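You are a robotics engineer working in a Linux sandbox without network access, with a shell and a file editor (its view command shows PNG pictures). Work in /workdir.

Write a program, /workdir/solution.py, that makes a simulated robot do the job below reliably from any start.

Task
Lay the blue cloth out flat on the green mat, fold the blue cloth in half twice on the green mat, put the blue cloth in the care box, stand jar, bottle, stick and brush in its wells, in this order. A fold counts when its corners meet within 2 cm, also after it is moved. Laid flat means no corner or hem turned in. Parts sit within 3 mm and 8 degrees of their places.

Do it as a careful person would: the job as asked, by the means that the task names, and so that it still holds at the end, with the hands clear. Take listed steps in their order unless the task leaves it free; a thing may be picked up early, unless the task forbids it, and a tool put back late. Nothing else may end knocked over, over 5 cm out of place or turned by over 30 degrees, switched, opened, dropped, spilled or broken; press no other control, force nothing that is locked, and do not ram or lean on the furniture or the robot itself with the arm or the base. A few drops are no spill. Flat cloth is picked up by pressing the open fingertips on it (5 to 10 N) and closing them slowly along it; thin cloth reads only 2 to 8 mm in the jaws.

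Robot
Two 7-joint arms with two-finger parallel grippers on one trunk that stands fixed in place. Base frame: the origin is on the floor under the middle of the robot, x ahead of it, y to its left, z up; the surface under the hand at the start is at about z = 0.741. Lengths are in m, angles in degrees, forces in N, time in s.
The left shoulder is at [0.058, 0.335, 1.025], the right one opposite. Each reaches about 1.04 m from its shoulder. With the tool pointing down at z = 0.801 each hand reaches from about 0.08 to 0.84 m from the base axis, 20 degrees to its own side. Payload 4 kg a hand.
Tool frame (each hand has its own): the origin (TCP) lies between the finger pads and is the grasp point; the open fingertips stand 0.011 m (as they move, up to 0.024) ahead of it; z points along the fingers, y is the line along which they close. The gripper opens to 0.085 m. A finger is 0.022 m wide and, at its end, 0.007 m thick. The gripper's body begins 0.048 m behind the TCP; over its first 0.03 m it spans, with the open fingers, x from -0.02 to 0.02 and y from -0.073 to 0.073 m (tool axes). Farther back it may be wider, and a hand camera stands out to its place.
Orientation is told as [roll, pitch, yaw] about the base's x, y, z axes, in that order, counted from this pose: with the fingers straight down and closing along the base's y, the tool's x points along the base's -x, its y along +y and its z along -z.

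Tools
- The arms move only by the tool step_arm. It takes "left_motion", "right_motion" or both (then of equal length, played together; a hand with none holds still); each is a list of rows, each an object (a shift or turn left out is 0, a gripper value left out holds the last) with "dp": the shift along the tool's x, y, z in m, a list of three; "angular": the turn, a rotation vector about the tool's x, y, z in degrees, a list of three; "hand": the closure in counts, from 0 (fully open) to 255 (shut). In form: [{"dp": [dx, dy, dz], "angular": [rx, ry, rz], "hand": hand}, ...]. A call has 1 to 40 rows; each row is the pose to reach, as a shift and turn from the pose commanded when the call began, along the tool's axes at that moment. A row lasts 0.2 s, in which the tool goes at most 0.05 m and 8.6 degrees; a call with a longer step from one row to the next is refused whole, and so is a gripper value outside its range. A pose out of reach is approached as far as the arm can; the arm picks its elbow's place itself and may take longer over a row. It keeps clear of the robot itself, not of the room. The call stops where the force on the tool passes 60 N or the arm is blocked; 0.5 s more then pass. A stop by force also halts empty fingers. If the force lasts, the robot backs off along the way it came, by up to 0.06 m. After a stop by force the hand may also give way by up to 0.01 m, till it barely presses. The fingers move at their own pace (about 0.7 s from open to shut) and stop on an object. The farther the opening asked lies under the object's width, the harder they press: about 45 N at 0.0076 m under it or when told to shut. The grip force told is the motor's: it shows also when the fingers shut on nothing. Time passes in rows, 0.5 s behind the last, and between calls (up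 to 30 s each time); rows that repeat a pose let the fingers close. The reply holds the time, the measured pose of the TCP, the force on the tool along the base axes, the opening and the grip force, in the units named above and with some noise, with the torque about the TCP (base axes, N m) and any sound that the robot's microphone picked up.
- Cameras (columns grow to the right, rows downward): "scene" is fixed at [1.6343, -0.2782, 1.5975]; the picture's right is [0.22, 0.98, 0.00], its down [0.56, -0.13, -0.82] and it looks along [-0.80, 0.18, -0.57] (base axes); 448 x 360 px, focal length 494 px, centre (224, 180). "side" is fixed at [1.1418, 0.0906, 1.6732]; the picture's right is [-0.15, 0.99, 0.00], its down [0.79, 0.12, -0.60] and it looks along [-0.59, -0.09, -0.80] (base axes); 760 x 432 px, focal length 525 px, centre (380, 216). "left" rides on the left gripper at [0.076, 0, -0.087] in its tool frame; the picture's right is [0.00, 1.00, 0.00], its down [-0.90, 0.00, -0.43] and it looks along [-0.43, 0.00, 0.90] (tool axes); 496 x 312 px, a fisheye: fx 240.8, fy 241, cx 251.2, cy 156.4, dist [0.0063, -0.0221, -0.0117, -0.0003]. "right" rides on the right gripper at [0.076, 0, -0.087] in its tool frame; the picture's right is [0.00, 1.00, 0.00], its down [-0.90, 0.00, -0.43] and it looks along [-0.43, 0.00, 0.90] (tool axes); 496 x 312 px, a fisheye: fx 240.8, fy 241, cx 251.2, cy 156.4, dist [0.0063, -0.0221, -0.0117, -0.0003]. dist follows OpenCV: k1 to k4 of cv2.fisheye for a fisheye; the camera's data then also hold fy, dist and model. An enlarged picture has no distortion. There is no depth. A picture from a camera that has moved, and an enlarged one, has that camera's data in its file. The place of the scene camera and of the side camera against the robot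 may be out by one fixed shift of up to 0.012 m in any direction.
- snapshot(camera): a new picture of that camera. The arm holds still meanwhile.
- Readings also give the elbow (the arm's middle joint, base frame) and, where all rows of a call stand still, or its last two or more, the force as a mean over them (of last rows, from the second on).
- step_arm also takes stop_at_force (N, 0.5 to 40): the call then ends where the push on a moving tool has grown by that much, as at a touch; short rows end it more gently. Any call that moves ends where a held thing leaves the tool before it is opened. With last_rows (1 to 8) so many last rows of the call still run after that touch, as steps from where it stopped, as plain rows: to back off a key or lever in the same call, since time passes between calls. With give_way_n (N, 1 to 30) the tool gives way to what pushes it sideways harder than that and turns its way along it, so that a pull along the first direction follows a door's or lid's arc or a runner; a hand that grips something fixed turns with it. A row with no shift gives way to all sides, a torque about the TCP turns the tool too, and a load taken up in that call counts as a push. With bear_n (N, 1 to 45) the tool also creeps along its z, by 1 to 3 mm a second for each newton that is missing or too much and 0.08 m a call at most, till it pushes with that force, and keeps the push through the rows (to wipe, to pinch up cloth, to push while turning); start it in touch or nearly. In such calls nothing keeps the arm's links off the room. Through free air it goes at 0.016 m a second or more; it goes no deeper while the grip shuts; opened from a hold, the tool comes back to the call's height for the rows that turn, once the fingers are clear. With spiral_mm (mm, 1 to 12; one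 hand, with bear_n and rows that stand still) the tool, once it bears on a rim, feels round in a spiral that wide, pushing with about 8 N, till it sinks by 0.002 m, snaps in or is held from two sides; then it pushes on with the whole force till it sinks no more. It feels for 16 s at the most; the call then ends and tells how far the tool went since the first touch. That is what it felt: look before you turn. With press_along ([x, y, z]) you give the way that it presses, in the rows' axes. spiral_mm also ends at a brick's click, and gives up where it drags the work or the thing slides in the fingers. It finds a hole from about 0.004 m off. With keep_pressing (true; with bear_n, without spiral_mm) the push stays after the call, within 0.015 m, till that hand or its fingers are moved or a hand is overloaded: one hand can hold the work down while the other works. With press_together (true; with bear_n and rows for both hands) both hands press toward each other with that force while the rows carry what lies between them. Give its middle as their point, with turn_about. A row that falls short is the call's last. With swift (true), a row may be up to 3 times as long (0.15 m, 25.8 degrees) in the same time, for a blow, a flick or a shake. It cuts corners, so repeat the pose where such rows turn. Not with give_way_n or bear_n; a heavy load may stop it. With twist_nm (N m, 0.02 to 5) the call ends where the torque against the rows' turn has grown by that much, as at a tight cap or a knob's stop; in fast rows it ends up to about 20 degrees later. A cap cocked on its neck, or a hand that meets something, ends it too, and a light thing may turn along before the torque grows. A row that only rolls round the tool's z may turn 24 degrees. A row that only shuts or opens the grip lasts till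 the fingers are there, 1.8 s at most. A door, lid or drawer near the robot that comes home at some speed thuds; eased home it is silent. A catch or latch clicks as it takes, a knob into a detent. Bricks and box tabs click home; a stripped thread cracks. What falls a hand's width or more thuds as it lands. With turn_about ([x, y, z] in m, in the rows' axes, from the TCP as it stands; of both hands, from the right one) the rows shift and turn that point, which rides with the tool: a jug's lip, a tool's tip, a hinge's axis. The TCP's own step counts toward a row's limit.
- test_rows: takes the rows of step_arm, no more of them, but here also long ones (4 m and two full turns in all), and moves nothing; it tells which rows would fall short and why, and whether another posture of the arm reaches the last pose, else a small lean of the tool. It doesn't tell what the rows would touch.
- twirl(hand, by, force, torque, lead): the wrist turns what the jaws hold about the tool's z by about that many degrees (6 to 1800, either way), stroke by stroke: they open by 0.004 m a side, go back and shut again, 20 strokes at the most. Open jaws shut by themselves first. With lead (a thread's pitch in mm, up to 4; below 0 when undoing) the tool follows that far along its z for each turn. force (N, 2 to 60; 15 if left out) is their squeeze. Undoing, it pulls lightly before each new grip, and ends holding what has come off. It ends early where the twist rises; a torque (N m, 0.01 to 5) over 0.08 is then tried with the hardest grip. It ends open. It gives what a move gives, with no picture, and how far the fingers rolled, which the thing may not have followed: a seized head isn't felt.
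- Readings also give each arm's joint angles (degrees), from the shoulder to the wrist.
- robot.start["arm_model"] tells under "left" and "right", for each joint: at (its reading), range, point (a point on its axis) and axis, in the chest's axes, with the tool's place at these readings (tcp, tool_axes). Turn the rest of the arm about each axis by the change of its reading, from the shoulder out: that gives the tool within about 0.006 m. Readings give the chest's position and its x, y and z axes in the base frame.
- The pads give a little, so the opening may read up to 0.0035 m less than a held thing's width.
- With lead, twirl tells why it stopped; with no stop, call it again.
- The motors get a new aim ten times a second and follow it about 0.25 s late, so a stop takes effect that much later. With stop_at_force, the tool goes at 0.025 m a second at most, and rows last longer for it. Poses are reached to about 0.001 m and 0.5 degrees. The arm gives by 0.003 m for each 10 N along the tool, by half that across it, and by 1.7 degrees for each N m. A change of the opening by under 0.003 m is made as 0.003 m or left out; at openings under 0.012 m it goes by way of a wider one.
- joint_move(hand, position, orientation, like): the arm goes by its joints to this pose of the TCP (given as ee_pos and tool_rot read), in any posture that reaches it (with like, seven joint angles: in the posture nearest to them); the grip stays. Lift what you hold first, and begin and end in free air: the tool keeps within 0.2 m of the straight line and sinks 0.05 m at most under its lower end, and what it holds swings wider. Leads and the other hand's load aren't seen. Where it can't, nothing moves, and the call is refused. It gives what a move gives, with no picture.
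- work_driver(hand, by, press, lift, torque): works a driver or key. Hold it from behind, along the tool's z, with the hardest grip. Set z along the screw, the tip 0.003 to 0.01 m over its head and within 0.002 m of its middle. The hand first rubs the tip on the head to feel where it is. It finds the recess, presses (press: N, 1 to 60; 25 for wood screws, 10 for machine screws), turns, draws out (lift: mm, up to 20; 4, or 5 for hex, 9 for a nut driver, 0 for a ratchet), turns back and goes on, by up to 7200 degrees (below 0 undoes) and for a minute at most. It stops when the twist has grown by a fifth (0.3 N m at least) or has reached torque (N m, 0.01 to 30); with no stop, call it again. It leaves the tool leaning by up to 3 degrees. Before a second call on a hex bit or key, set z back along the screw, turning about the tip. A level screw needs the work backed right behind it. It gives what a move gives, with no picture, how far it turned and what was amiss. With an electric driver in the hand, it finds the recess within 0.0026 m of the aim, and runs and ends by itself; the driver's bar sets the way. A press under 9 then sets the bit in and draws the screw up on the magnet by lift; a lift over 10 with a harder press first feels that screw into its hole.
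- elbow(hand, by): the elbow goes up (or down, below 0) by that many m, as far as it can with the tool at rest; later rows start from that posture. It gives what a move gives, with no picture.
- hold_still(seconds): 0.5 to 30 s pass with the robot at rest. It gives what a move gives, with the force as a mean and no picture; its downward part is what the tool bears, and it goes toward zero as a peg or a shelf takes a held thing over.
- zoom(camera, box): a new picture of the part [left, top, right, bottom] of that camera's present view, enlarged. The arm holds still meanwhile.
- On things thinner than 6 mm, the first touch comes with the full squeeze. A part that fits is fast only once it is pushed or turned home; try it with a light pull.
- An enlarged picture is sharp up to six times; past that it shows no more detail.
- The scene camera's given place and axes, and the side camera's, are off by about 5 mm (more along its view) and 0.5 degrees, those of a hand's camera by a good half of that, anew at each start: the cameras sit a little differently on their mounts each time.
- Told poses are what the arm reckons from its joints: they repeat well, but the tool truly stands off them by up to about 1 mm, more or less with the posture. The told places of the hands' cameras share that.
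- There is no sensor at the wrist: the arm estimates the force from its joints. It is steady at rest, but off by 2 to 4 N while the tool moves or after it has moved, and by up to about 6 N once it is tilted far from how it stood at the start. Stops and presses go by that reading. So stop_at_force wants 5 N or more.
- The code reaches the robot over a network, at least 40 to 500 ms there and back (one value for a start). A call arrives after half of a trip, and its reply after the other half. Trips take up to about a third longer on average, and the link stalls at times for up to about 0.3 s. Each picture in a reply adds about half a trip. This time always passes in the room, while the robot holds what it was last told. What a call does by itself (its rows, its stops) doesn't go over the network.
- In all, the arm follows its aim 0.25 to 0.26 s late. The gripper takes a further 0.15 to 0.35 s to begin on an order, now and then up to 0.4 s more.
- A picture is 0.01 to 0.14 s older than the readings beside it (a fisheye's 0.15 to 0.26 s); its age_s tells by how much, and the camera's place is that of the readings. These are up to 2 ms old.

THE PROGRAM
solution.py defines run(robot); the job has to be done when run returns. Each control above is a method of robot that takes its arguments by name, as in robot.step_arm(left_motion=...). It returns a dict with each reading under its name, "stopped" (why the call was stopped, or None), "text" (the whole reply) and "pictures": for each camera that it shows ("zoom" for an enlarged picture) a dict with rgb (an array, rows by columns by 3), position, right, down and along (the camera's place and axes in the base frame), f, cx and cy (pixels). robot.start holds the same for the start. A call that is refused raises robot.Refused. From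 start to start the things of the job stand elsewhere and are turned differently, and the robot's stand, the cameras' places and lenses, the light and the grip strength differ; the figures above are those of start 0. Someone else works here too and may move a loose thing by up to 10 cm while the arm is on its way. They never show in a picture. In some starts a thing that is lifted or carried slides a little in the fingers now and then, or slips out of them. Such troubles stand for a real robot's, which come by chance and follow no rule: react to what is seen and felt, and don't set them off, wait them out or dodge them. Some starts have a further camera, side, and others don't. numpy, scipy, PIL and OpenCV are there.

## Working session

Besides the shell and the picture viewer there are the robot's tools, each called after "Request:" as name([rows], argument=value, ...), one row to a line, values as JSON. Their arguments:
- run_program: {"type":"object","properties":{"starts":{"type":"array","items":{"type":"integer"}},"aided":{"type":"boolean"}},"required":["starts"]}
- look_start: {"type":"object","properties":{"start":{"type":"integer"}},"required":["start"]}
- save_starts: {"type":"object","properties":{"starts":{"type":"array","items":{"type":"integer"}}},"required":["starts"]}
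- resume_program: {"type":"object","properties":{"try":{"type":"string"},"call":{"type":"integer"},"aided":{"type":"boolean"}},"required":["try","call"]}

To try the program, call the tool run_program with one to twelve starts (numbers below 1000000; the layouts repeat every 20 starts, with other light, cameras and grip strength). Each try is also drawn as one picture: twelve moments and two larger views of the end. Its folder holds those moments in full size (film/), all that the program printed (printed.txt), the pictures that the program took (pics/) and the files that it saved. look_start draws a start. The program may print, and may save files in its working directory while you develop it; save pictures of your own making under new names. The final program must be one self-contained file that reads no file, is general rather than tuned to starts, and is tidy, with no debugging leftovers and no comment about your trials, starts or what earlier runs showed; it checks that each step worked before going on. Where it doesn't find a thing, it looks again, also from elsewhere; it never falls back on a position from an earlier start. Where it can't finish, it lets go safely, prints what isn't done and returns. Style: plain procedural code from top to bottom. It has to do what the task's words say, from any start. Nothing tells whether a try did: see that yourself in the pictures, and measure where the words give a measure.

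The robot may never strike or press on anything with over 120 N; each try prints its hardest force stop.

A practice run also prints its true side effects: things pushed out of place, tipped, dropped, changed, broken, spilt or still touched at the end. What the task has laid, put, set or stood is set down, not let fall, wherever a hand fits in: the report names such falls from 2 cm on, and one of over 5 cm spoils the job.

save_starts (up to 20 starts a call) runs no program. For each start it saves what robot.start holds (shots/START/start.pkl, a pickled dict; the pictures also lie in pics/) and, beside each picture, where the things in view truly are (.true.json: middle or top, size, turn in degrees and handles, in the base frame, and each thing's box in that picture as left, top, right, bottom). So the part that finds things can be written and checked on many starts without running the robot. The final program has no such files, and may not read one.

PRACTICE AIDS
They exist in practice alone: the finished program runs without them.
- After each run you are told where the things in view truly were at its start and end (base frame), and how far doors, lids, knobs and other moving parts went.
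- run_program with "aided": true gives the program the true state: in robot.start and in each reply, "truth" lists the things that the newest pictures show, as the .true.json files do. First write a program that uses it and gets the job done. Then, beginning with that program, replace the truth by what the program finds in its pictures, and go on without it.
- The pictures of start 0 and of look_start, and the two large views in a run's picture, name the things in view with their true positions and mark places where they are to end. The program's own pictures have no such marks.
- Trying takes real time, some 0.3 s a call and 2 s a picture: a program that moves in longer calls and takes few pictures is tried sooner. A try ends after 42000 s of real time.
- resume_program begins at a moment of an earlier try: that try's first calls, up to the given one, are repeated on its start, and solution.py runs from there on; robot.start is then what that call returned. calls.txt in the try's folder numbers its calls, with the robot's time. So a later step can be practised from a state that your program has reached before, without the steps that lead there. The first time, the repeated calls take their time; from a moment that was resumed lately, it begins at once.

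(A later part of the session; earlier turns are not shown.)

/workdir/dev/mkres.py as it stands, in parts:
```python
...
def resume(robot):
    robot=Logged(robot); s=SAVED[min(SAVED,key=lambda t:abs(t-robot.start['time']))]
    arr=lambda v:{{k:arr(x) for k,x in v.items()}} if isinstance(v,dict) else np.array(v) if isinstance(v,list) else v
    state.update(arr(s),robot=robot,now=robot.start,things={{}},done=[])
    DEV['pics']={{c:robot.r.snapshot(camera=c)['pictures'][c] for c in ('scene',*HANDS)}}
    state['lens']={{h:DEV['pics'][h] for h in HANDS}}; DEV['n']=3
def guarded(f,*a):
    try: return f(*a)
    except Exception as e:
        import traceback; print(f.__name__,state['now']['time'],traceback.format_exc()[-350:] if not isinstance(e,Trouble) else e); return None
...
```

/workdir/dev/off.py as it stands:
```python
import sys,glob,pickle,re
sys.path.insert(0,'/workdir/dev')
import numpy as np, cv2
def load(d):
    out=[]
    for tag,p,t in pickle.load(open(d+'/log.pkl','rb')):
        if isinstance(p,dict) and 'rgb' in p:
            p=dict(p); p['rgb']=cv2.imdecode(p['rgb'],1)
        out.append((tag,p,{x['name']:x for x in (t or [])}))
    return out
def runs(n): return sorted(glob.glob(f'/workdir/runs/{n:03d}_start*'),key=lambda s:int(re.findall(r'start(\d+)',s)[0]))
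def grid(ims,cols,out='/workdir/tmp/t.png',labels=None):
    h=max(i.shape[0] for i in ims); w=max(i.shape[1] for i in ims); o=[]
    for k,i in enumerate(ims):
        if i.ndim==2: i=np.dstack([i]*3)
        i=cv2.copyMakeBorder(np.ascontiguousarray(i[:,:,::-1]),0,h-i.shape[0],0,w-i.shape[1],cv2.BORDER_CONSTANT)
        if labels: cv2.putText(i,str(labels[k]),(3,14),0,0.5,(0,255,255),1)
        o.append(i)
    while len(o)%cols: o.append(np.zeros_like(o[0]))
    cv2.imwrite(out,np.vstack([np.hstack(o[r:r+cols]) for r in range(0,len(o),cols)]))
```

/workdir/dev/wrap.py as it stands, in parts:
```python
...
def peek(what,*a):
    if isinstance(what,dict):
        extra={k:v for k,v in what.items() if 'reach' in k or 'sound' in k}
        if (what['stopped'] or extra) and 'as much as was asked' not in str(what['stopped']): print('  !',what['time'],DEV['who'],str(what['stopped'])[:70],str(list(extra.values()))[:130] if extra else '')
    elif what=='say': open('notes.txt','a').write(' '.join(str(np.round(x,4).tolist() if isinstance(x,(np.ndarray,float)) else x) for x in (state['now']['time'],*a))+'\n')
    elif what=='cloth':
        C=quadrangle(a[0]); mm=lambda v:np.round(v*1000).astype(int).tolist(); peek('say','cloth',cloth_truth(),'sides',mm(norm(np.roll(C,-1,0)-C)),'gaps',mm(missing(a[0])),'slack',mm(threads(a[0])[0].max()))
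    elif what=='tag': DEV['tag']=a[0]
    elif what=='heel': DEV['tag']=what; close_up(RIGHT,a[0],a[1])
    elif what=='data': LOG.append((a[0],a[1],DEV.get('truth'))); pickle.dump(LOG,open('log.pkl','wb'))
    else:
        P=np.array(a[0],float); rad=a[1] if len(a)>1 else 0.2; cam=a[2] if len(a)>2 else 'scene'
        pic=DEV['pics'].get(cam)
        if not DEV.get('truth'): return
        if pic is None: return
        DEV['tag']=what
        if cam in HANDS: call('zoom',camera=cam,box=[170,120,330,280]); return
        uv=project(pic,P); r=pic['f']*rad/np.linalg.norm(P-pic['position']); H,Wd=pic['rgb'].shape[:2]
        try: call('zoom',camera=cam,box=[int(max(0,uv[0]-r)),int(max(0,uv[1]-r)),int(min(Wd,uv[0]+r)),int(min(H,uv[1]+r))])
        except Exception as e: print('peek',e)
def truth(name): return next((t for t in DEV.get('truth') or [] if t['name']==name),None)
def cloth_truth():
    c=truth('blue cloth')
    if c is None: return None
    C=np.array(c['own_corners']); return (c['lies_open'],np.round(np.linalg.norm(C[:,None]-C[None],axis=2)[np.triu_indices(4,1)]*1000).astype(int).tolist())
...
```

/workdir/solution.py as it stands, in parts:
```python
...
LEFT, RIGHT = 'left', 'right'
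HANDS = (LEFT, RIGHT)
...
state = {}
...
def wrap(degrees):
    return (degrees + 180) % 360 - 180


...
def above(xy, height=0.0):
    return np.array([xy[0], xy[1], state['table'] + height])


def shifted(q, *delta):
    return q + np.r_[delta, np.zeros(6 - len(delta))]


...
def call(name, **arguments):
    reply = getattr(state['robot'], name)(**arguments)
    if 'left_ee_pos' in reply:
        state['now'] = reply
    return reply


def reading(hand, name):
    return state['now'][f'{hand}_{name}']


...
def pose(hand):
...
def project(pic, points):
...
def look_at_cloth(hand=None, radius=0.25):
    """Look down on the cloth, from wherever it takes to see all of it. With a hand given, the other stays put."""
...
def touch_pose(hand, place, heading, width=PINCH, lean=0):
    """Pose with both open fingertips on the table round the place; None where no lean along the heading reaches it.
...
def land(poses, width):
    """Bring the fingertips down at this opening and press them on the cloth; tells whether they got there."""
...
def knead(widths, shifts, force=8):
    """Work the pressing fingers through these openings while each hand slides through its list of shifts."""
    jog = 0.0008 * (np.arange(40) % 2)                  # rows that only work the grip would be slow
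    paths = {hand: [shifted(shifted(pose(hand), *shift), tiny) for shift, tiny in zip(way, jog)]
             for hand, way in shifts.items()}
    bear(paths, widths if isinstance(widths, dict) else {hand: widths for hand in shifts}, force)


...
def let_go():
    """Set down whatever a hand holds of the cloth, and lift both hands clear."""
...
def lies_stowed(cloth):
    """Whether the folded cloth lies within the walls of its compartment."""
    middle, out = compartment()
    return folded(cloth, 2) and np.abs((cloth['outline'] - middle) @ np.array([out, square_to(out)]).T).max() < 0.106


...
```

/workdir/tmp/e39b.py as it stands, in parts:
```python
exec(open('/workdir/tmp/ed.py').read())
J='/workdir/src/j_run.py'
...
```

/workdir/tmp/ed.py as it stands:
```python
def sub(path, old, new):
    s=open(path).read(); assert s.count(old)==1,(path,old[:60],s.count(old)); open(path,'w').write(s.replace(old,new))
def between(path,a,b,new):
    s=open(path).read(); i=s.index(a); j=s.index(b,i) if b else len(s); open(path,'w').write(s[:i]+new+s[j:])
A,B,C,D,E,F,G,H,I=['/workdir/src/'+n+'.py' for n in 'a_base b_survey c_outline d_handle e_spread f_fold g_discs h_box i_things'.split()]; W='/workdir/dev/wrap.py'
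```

View /workdir/tmp/t.png

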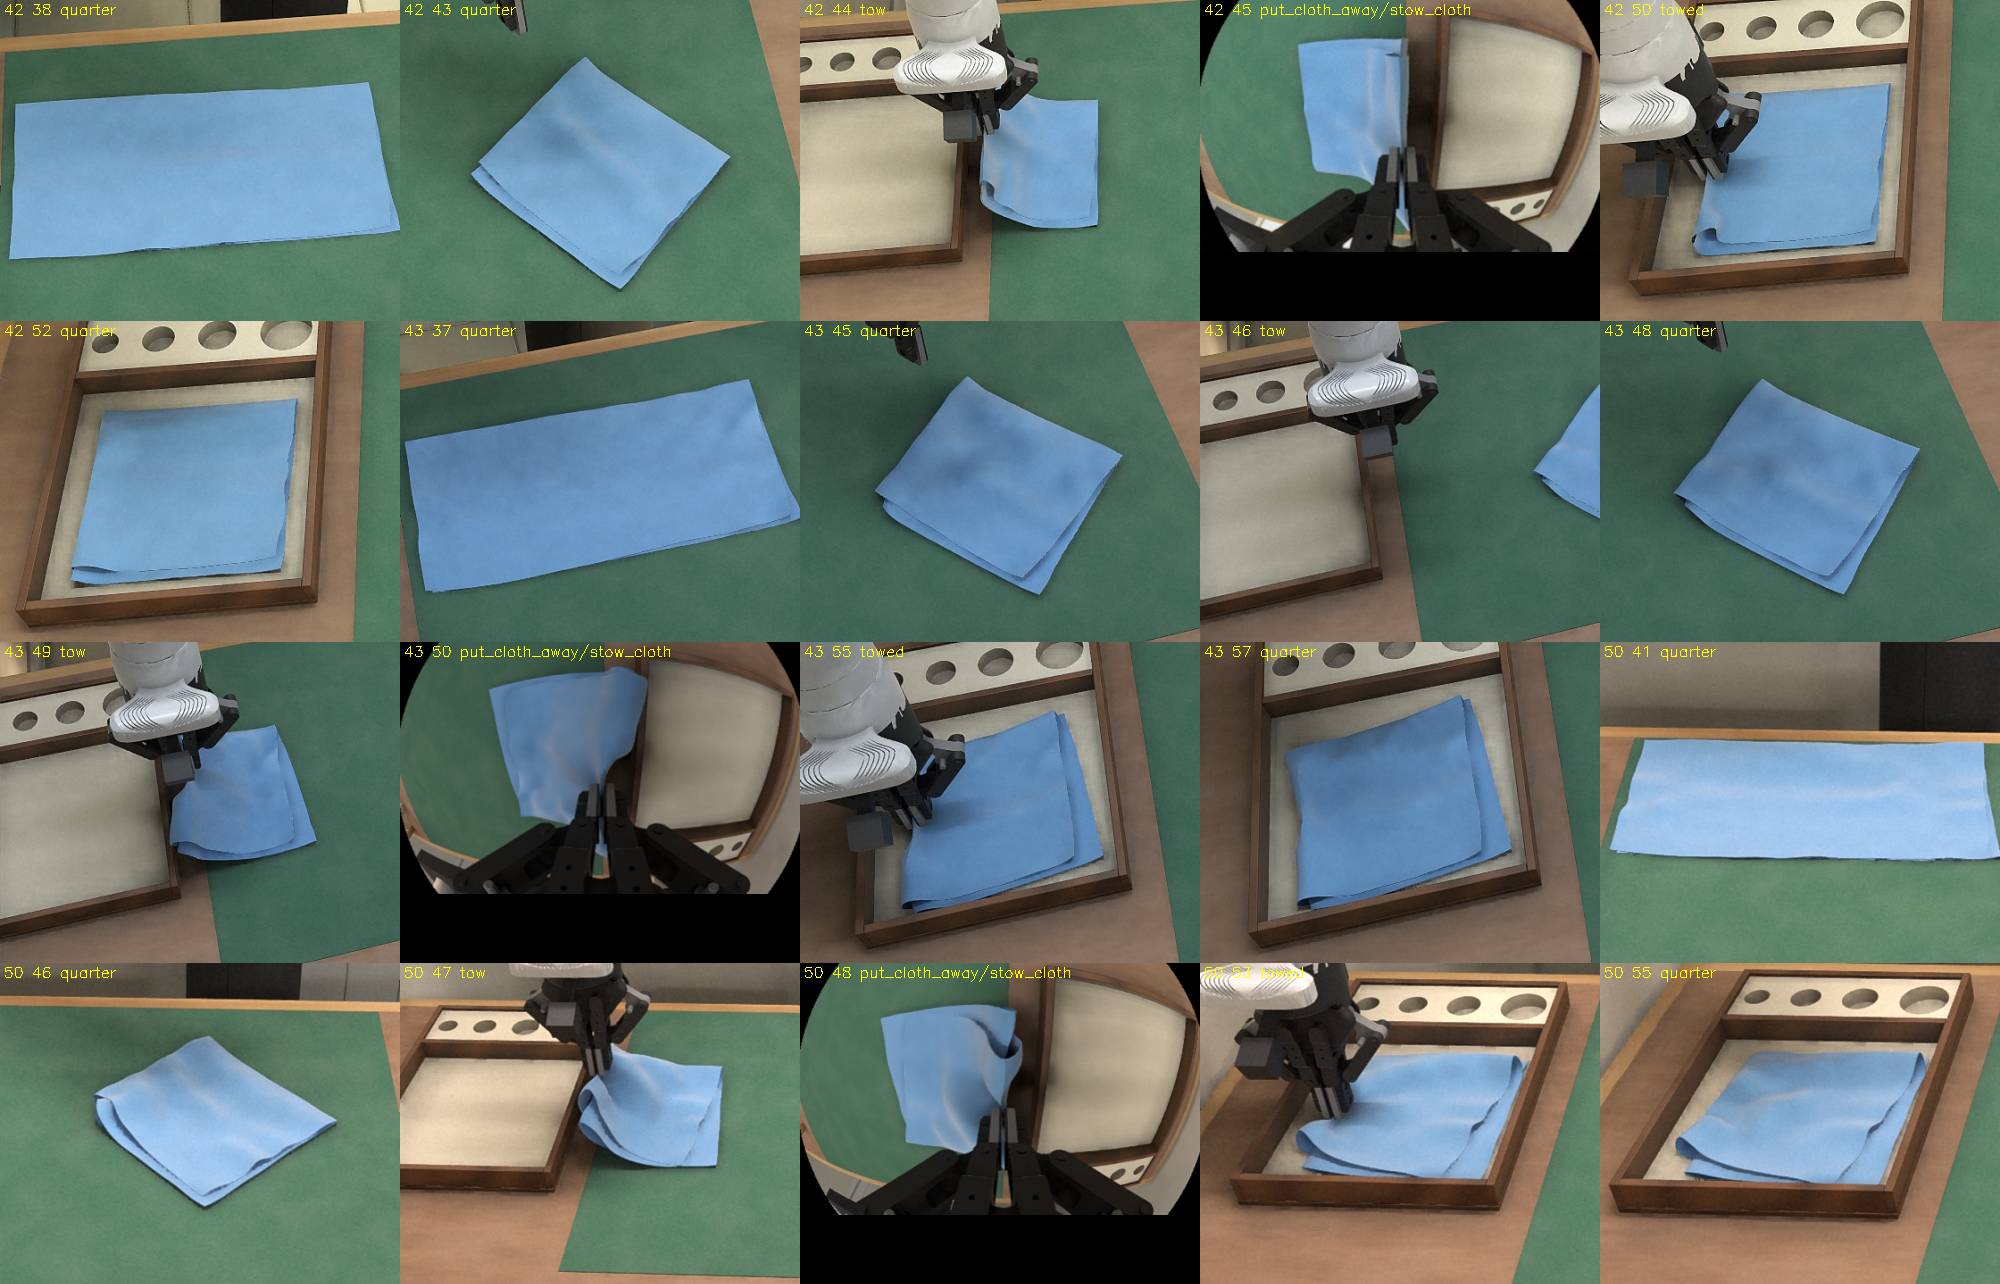

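```bash
cd /workdir; cat dev/mkres.py dev/x3.py | head -50; for s in 42 43 50; do echo == $s; grep -nE "nip|stow|gather/knead" runs/039_start$s/steps.txt | tail -14 | sed -E 's/L\[[^]]*\] [0-9.]+ //; s/e-?[0-9.]+ j.*//' | cut -d: -f2 | head -14; done; grep -E " (261.5|290.3) " runs/039_start43/steps.txt runs/039_start50/steps.txt | cut -c1-100; sed -n 1,3p runs/039_start50/calls.txt; grep -E "29[01]\.[0-9]|289\.[0-9]" runs/039_start50/calls.txt | cut -c1-100;  grep -E "26[12]\.[0-9]" runs/039_start43/calls.txt | cut -c1-100
```

```text
# python3 dev/mkres.py RUN:START:CALL ... -> dev/saved.py with resume(robot)
import sys; sys.path.insert(0,'/workdir/dev')
from off import *
S={}
def plain(v): return {k:plain(x) for k,x in v.items()} if isinstance(v,dict) else np.round(v,6).tolist() if isinstance(v,(np.ndarray,np.floating)) else v
for a in sys.argv[1:]:
    r,s,c=a.split(':')[:3]; d=f'/workdir/runs/{int(r):03d}_start{s}'
    p=[p for tag,p,t in load(d) if isinstance(p,dict) and p.get('n',1e9)<=int(a.split(':')[-1])][-1]
    t=[float(l.split()[1]) for l in open(d+'/calls.txt') if l.split()[0]==c][0]
    S[t]=plain({k:v for k,v in p['state'].items() if k in('table','chest','mount','balance','mat','mat size','cloth','wells')})
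open('/workdir/dev/saved.py','w').write(f'''SAVED={S}
def resume(robot):
    robot=Logged(robot); s=SAVED[min(SAVED,key=lambda t:abs(t-robot.start['time']))]
    arr=lambda v:{{k:arr(x) for k,x in v.items()}} if isinstance(v,dict) else np.array(v) if isinstance(v,list) else v
    state.update(arr(s),robot=robot,now=robot.start,things={{}},done=[])
    DEV['pics']={{c:robot.r.snapshot(camera=c)['pictures'][c] for c in ('scene',*HANDS)}}
    state['lens']={{h:DEV['pics'][h] for h in HANDS}}; DEV['n']=3
def guarded(f,*a):
    try: return f(*a)
    except Exception as e:
        import traceback; print(f.__name__,state['now']['time'],traceback.format_exc()[-350:] if not isinstance(e,Trouble) else e); return None
def corners_mm():
    return np.round(np.array(truth('blue cloth')['own_corners'])*1000).astype(int).tolist()
''')
def run(robot):
    resume(robot); DEV.update(pin=28,back=0.015,force=5,heel=20,overlap=0.002)
    c=look_at_cloth(None,0.21); ok=guarded(fold_twice,c); let_go(); c=look_at_cloth(None,0.15); peek('quarter',above(state['cloth']),0.13); print(ok,cloth_truth(),corners_mm()); print(open('notes.txt').read())
== 42
131 223.8 step_arm nip/land R[0.5515, -0.1085, 0.808] 0.0404 
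132 225.0 step_arm nip/land R[0.5501, -0.1078, 0.7683] 0.0404 
135 233.0 step_arm put_cloth_away/stow_cloth R[0.5663, -0.3068, 0.8412] 0.0028 
142 239.5 step_arm put_cloth_away/stow_cloth R[0.5669, -0.5078, 0.7753] 0.0028 
144 241.8 step_arm put_cloth_away/stow_cloth R[0.567, -0.5149, 0.7752] 0.024 
145 243.4 step_arm stow_cloth/lift R[0.5672, -0.5152, 0.8551] 0.024 
== 43
140 265.1 step_arm nip/land R[0.5498, -0.0621, 0.8058] 0.0404 
141 266.5 step_arm nip/land R[0.5486, -0.0622, 0.7673] 0.0404 
144 272.5 step_arm put_cloth_away/stow_cloth R[0.5476, -0.0984, 0.7958] 0.0 
145 276.1 step_arm put_cloth_away/stow_cloth R[0.5658, -0.2597, 0.8432] 0.0 
153 287.6 step_arm nip/land R[0.5411, -0.0483, 0.8045] 0.0472 
154 289.0 step_arm nip/land R[0.5409, -0.048, 0.7655] 0.0472 
157 298.0 step_arm put_cloth_away/stow_cloth R[0.5673, -0.2586, 0.8378] 0.0028 
164 306.3 step_arm put_cloth_away/stow_cloth R[0.567, -0.4582, 0.7741] 0.0028 
166 309.0 step_arm put_cloth_away/stow_cloth R[0.5669, -0.4661, 0.7738] 0.024 
167 310.9 step_arm stow_cloth/lift R[0.567, -0.4657, 0.8548] 0.024 
== 50
167 292.9 step_arm nip/land R[0.6204, -0.111, 0.804] 0.0401 
168 294.1 step_arm nip/land R[0.6207, -0.1102, 0.768] 0.0405 
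171 302.9 step_arm put_cloth_away/stow_cloth R[0.7142, -0.307, 0.8369] 0.0015 
178 309.1 step_arm put_cloth_away/stow_cloth R[0.7187, -0.5071, 0.7762] 0.0015 
180 312.2 step_arm put_cloth_away/stow_cloth R[0.7176, -0.5141, 0.7743] 0.0239 
181 313.8 step_arm stow_cloth/lift R[0.7177, -0.5149, 0.8533] 0.0239 
runs/039_start43/steps.txt:137 261.5 step_arm put_cloth_away/look_at_cloth L[0.4814, 0.4201, 1.0228]
runs/039_start50/steps.txt:164 290.3 step_arm put_cloth_away/look_at_cloth L[0.4798, 0.4205, 1.023] 
1 1.8 s elbow
2 4.3 s step_arm
3 4.5 s snapshot
164 290.3 s step_arm
165 290.4 s zoom
166 290.6 s zoom
137 261.5 s step_arm
138 261.8 s zoom
139 262.4 s zoom
```

```bash
cd /workdir; python3 dev/mkres.py 39:50:165 39:43:138; cat > dev/x4.py <<'EOF'
def nip(hand, edge, inward, depth, heading):
    depth=V['depth']; width = depth + V['out']
    q=touch_pose(hand, edge + (depth - width / 2) * inward, heading, width)
    if not land({hand: shifted(q,0,0,0,0,*(V['dip']*inward))}, width): return False
    peek('n0',above(edge),0.06); peek('n0h',above(edge),0.06,RIGHT)
    widths = np.r_[np.linspace(width, 0.013, int(width / 0.0075))[1:], 0, 0, 0]
    share=1 - np.r_[width, widths[:-1]] / width
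    knead(widths, {hand: np.c_[np.outer(share,(width / 2 - 0.003) * inward),np.zeros((len(share),2)),np.outer(share,V['more']*inward)]},V['force'])
    peek('n1',above(edge),0.06); peek('n1h',above(edge),0.06,RIGHT); print('grip',reading(hand,'grip_width'),pose(hand))
    return True
def offs(a):
    C=np.array(truth('blue cloth')['own_corners'])*1000; a=np.radians(a); R=np.array([[np.cos(a),np.sin(a)],[-np.sin(a),np.cos(a)]])
    return np.round((C[:,:2]-C[:,:2].mean(0))@R.T).astype(int).tolist(),max(cloth_truth()[1])
def run(robot):
    resume(robot); c=look_at_cloth(None,0.15); print(V,offs(-45))
    guarded(stow_cloth,c,0); let_go(); c=look_at_cloth(None,0.16); peek('quarter',above(state['cloth']),0.13); print(offs(0),lies_stowed(c))
EOF
cat > dev/mkx.sh <<'EOF'
#!/bin/bash
# dev/mkx.sh devfile 'python line'
cd /workdir; (cat src/*.py dev/wrap.py dev/saved.py $1; echo "$2") > solution.py; python3 -m py_compile solution.py
EOF
python3 - <<'EOF'
exec(open('/workdir/tmp/ed.py').read())
sub(W,"print('peek',e)","pass")
sub(W,"if not DEV.get('truth'): return\n","if not DEV.get('truth'): return\n        if cam=='scene' and project(pic,P)[1]>350 and 'side' in DEV['pics']: cam='side'; pic=DEV['pics'][cam]\n")
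sub(W,"        if cam in HANDS: call('zoom',camera=cam,box=[170,120,330,280]); return\n","        if cam in HANDS: call('zoom',camera=cam,box=[180,130,320,270]); return\n")
EOF
bash dev/mkx.sh dev/x4.py "V=dict(depth=0.03,out=0.01,dip=6,more=6,force=8)"
```

```text
(no output)
```

Request:
resume_program(try="039_start50", call=165, aided=true)

```text
start 50: the program ran to its end; ended at 319 s after 27 calls; force stops 0; side effects: none; picture: runs/040_start50/film.png
truly, at the start (base frame, m): blue cloth middle [0.833, 0.165, 0.76], its own corners [[0.727, 0.224, 0.741], [0.81, 0.17, 0.741], [0.972, 0.124, 0.741], [0.776, 0.123, 0.741]], 28% lying open; green mat top [0.71, -0.1, 0.741], turned -90.0 degrees; care box top [0.715, -0.445, 0.746], turned -90.0 degrees; polish jar middle [0.667, 0.325, 0.763], turned 136.0 degrees; dip bottle middle [0.539, 0.364, 0.777], turned -157.0 degrees; rouge stick middle [0.6, 0.279, 0.769], turned -126.0 degrees; dusting brush middle [0.598, 0.155, 0.777], turned 33.0 degrees; walnut care box middle [0.68, -0.445, 0.755], turned -90.0 degrees
truly, at the end (base frame, m): blue cloth middle [0.703, -0.444, 0.749], its own corners [[0.773, -0.359, 0.751], [0.766, -0.372, 0.75], [0.766, -0.368, 0.747], [0.77, -0.361, 0.748]], 26% lying open; green mat top [0.71, -0.1, 0.741], turned -90.0 degrees; care box top [0.715, -0.445, 0.746], turned -90.0 degrees; polish jar middle [0.667, 0.325, 0.763], turned 136.0 degrees; dip bottle middle [0.539, 0.364, 0.777], turned -157.0 degrees; rouge stick middle [0.6, 0.279, 0.769], turned -126.0 degrees; dusting brush middle [0.598, 0.155, 0.777], turned 33.0 degrees; walnut care box middle [0.68, -0.445, 0.755], turned -90.0 degrees
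{'depth': 0.03, 'out': 0.01, 'dip': 6, 'more': 6, 'force': 8} ([[6, 5], [-1, -4], [-6, -4], [2, 3]], 16)
grip 0.0029 [  0.63340202  -0.09555582   0.75016893 -44.98904822   8.90842444
   8.76925395]
([[4, 6], [-3, -7], [-3, -3], [1, 4]], 15) True
```

```bash
cd /workdir; bash dev/mkx.sh dev/x4.py "V=dict(depth=0.045,out=0.01,dip=5,more=5,force=8)"
```

```text
(no output)
```

Request:
resume_program(try="039_start50", call=165, aided=true)

```text
start 50: the program ran to its end; ended at 318 s after 27 calls; force stops 0; side effects: none; picture: runs/041_start50/film.png
truly, at the start (base frame, m): blue cloth middle [0.833, 0.165, 0.76], its own corners [[0.727, 0.224, 0.741], [0.81, 0.17, 0.741], [0.972, 0.124, 0.741], [0.776, 0.123, 0.741]], 28% lying open; green mat top [0.71, -0.1, 0.741], turned -90.0 degrees; care box top [0.715, -0.445, 0.746], turned -90.0 degrees; polish jar middle [0.667, 0.325, 0.763], turned 136.0 degrees; dip bottle middle [0.539, 0.364, 0.777], turned -157.0 degrees; rouge stick middle [0.6, 0.279, 0.769], turned -126.0 degrees; dusting brush middle [0.598, 0.155, 0.777], turned 33.0 degrees; walnut care box middle [0.68, -0.445, 0.755], turned -90.0 degrees
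truly, at the end (base frame, m): blue cloth middle [0.722, -0.441, 0.749], its own corners [[0.803, -0.365, 0.751], [0.795, -0.389, 0.75], [0.794, -0.369, 0.747], [0.799, -0.367, 0.748]], 26% lying open; green mat top [0.71, -0.1, 0.741], turned -90.0 degrees; care box top [0.715, -0.445, 0.746], turned -90.0 degrees; polish jar middle [0.667, 0.325, 0.763], turned 136.0 degrees; dip bottle middle [0.539, 0.364, 0.777], turned -157.0 degrees; rouge stick middle [0.6, 0.279, 0.769], turned -126.0 degrees; dusting brush middle [0.598, 0.155, 0.777], turned 33.0 degrees; walnut care box middle [0.68, -0.445, 0.755], turned -90.0 degrees
{'depth': 0.045, 'out': 0.01, 'dip': 5, 'more': 5, 'force': 8} ([[6, 5], [-1, -4], [-6, -4], [2, 3]], 16)
grip 0.0029 [  0.64316469  -0.08897058   0.74516494 -45.12624666   6.8738236
   7.26908752]
([[5, 8], [-3, -16], [-4, 4], [1, 6]], 25) True
```

```bash
cd /workdir; bash dev/mkx.sh dev/x4.py "V=dict(depth=0.03,out=0.01,dip=0,more=0,force=8)"
```

```text
(no output)
```

Request:
resume_program(try="039_start50", call=165, aided=true)

```text
start 50: the program ran to its end; ended at 313 s after 22 calls; force stops 0; side effects: none; picture: runs/042_start50/film.png
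truly, at the start (base frame, m): blue cloth middle [0.833, 0.165, 0.76], its own corners [[0.727, 0.224, 0.741], [0.81, 0.17, 0.741], [0.972, 0.124, 0.741], [0.776, 0.123, 0.741]], 28% lying open; green mat top [0.71, -0.1, 0.741], turned -90.0 degrees; care box top [0.715, -0.445, 0.746], turned -90.0 degrees; polish jar middle [0.667, 0.325, 0.763], turned 136.0 degrees; dip bottle middle [0.539, 0.364, 0.777], turned -157.0 degrees; rouge stick middle [0.6, 0.279, 0.769], turned -126.0 degrees; dusting brush middle [0.598, 0.155, 0.777], turned 33.0 degrees; walnut care box middle [0.68, -0.445, 0.755], turned -90.0 degrees
truly, at the end (base frame, m): blue cloth middle [0.676, -0.064, 0.744], its own corners [[0.786, -0.052, 0.746], [0.772, -0.059, 0.745], [0.77, -0.056, 0.742], [0.781, -0.053, 0.742]], 27% lying open; green mat top [0.71, -0.1, 0.741], turned -90.0 degrees; care box top [0.715, -0.445, 0.746], turned -90.0 degrees; polish jar middle [0.667, 0.325, 0.763], turned 136.0 degrees; dip bottle middle [0.539, 0.364, 0.777], turned -157.0 degrees; rouge stick middle [0.6, 0.279, 0.769], turned -126.0 degrees; dusting brush middle [0.598, 0.155, 0.777], turned 33.0 degrees; walnut care box middle [0.68, -0.445, 0.755], turned -90.0 degrees
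{'depth': 0.03, 'out': 0.01, 'dip': 0, 'more': 0, 'force': 8} ([[6, 5], [-1, -4], [-6, -4], [2, 3]], 16)
grip 0.0004 [  0.63260743  -0.1005711    0.74580091 -45.1989528    0.49521642
   0.06898721]
  ! 301.7 guarded/stow_cloth stopped in row 6 (right hand): the held thing left the tool; the comma 
([[9, 3], [-5, -4], [-7, -1], [4, 2]], 17) False
```

```bash
cd /workdir; ls runs | tail -4; cat dev/show.py
```

```text
039_start54
040_start50
041_start50
042_start50
import sys; sys.path.insert(0,'/workdir/dev')
from off import *
n=int(sys.argv[1]); w=int(sys.argv[2]); cols=int(sys.argv[3]); pat=sys.argv[4] if len(sys.argv)>4 else '.'; st=sys.argv[5].split(',') if len(sys.argv)>5 else None
ims=[];lab=[]
for d in runs(n):
    s=d.split('start')[-1]
    if st and s not in st: continue
    for i,(tag,p,t) in enumerate(load(d)):
        if re.search(pat,tag) and isinstance(p,dict) and 'rgb' in p:
            k=w/max(p['rgb'].shape[:2]); ims.append(cv2.resize(p['rgb'],None,fx=k,fy=k,interpolation=cv2.INTER_AREA)); lab.append(f'{s} {i} {tag}')
grid(ims,cols,labels=lab)
```

```bash
cd /workdir; sed -i 's/^n=int(sys.argv\[1\]); w/n=list(map(int,sys.argv[1].split(","))); w/; s/^for d in runs(n):/for d in sum((runs(k) for k in n),[]):/' dev/show.py; python3 dev/show.py 40,41,42 320 6 'n0|n1|quarter|^tow$'
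```

```text
(no output)
```

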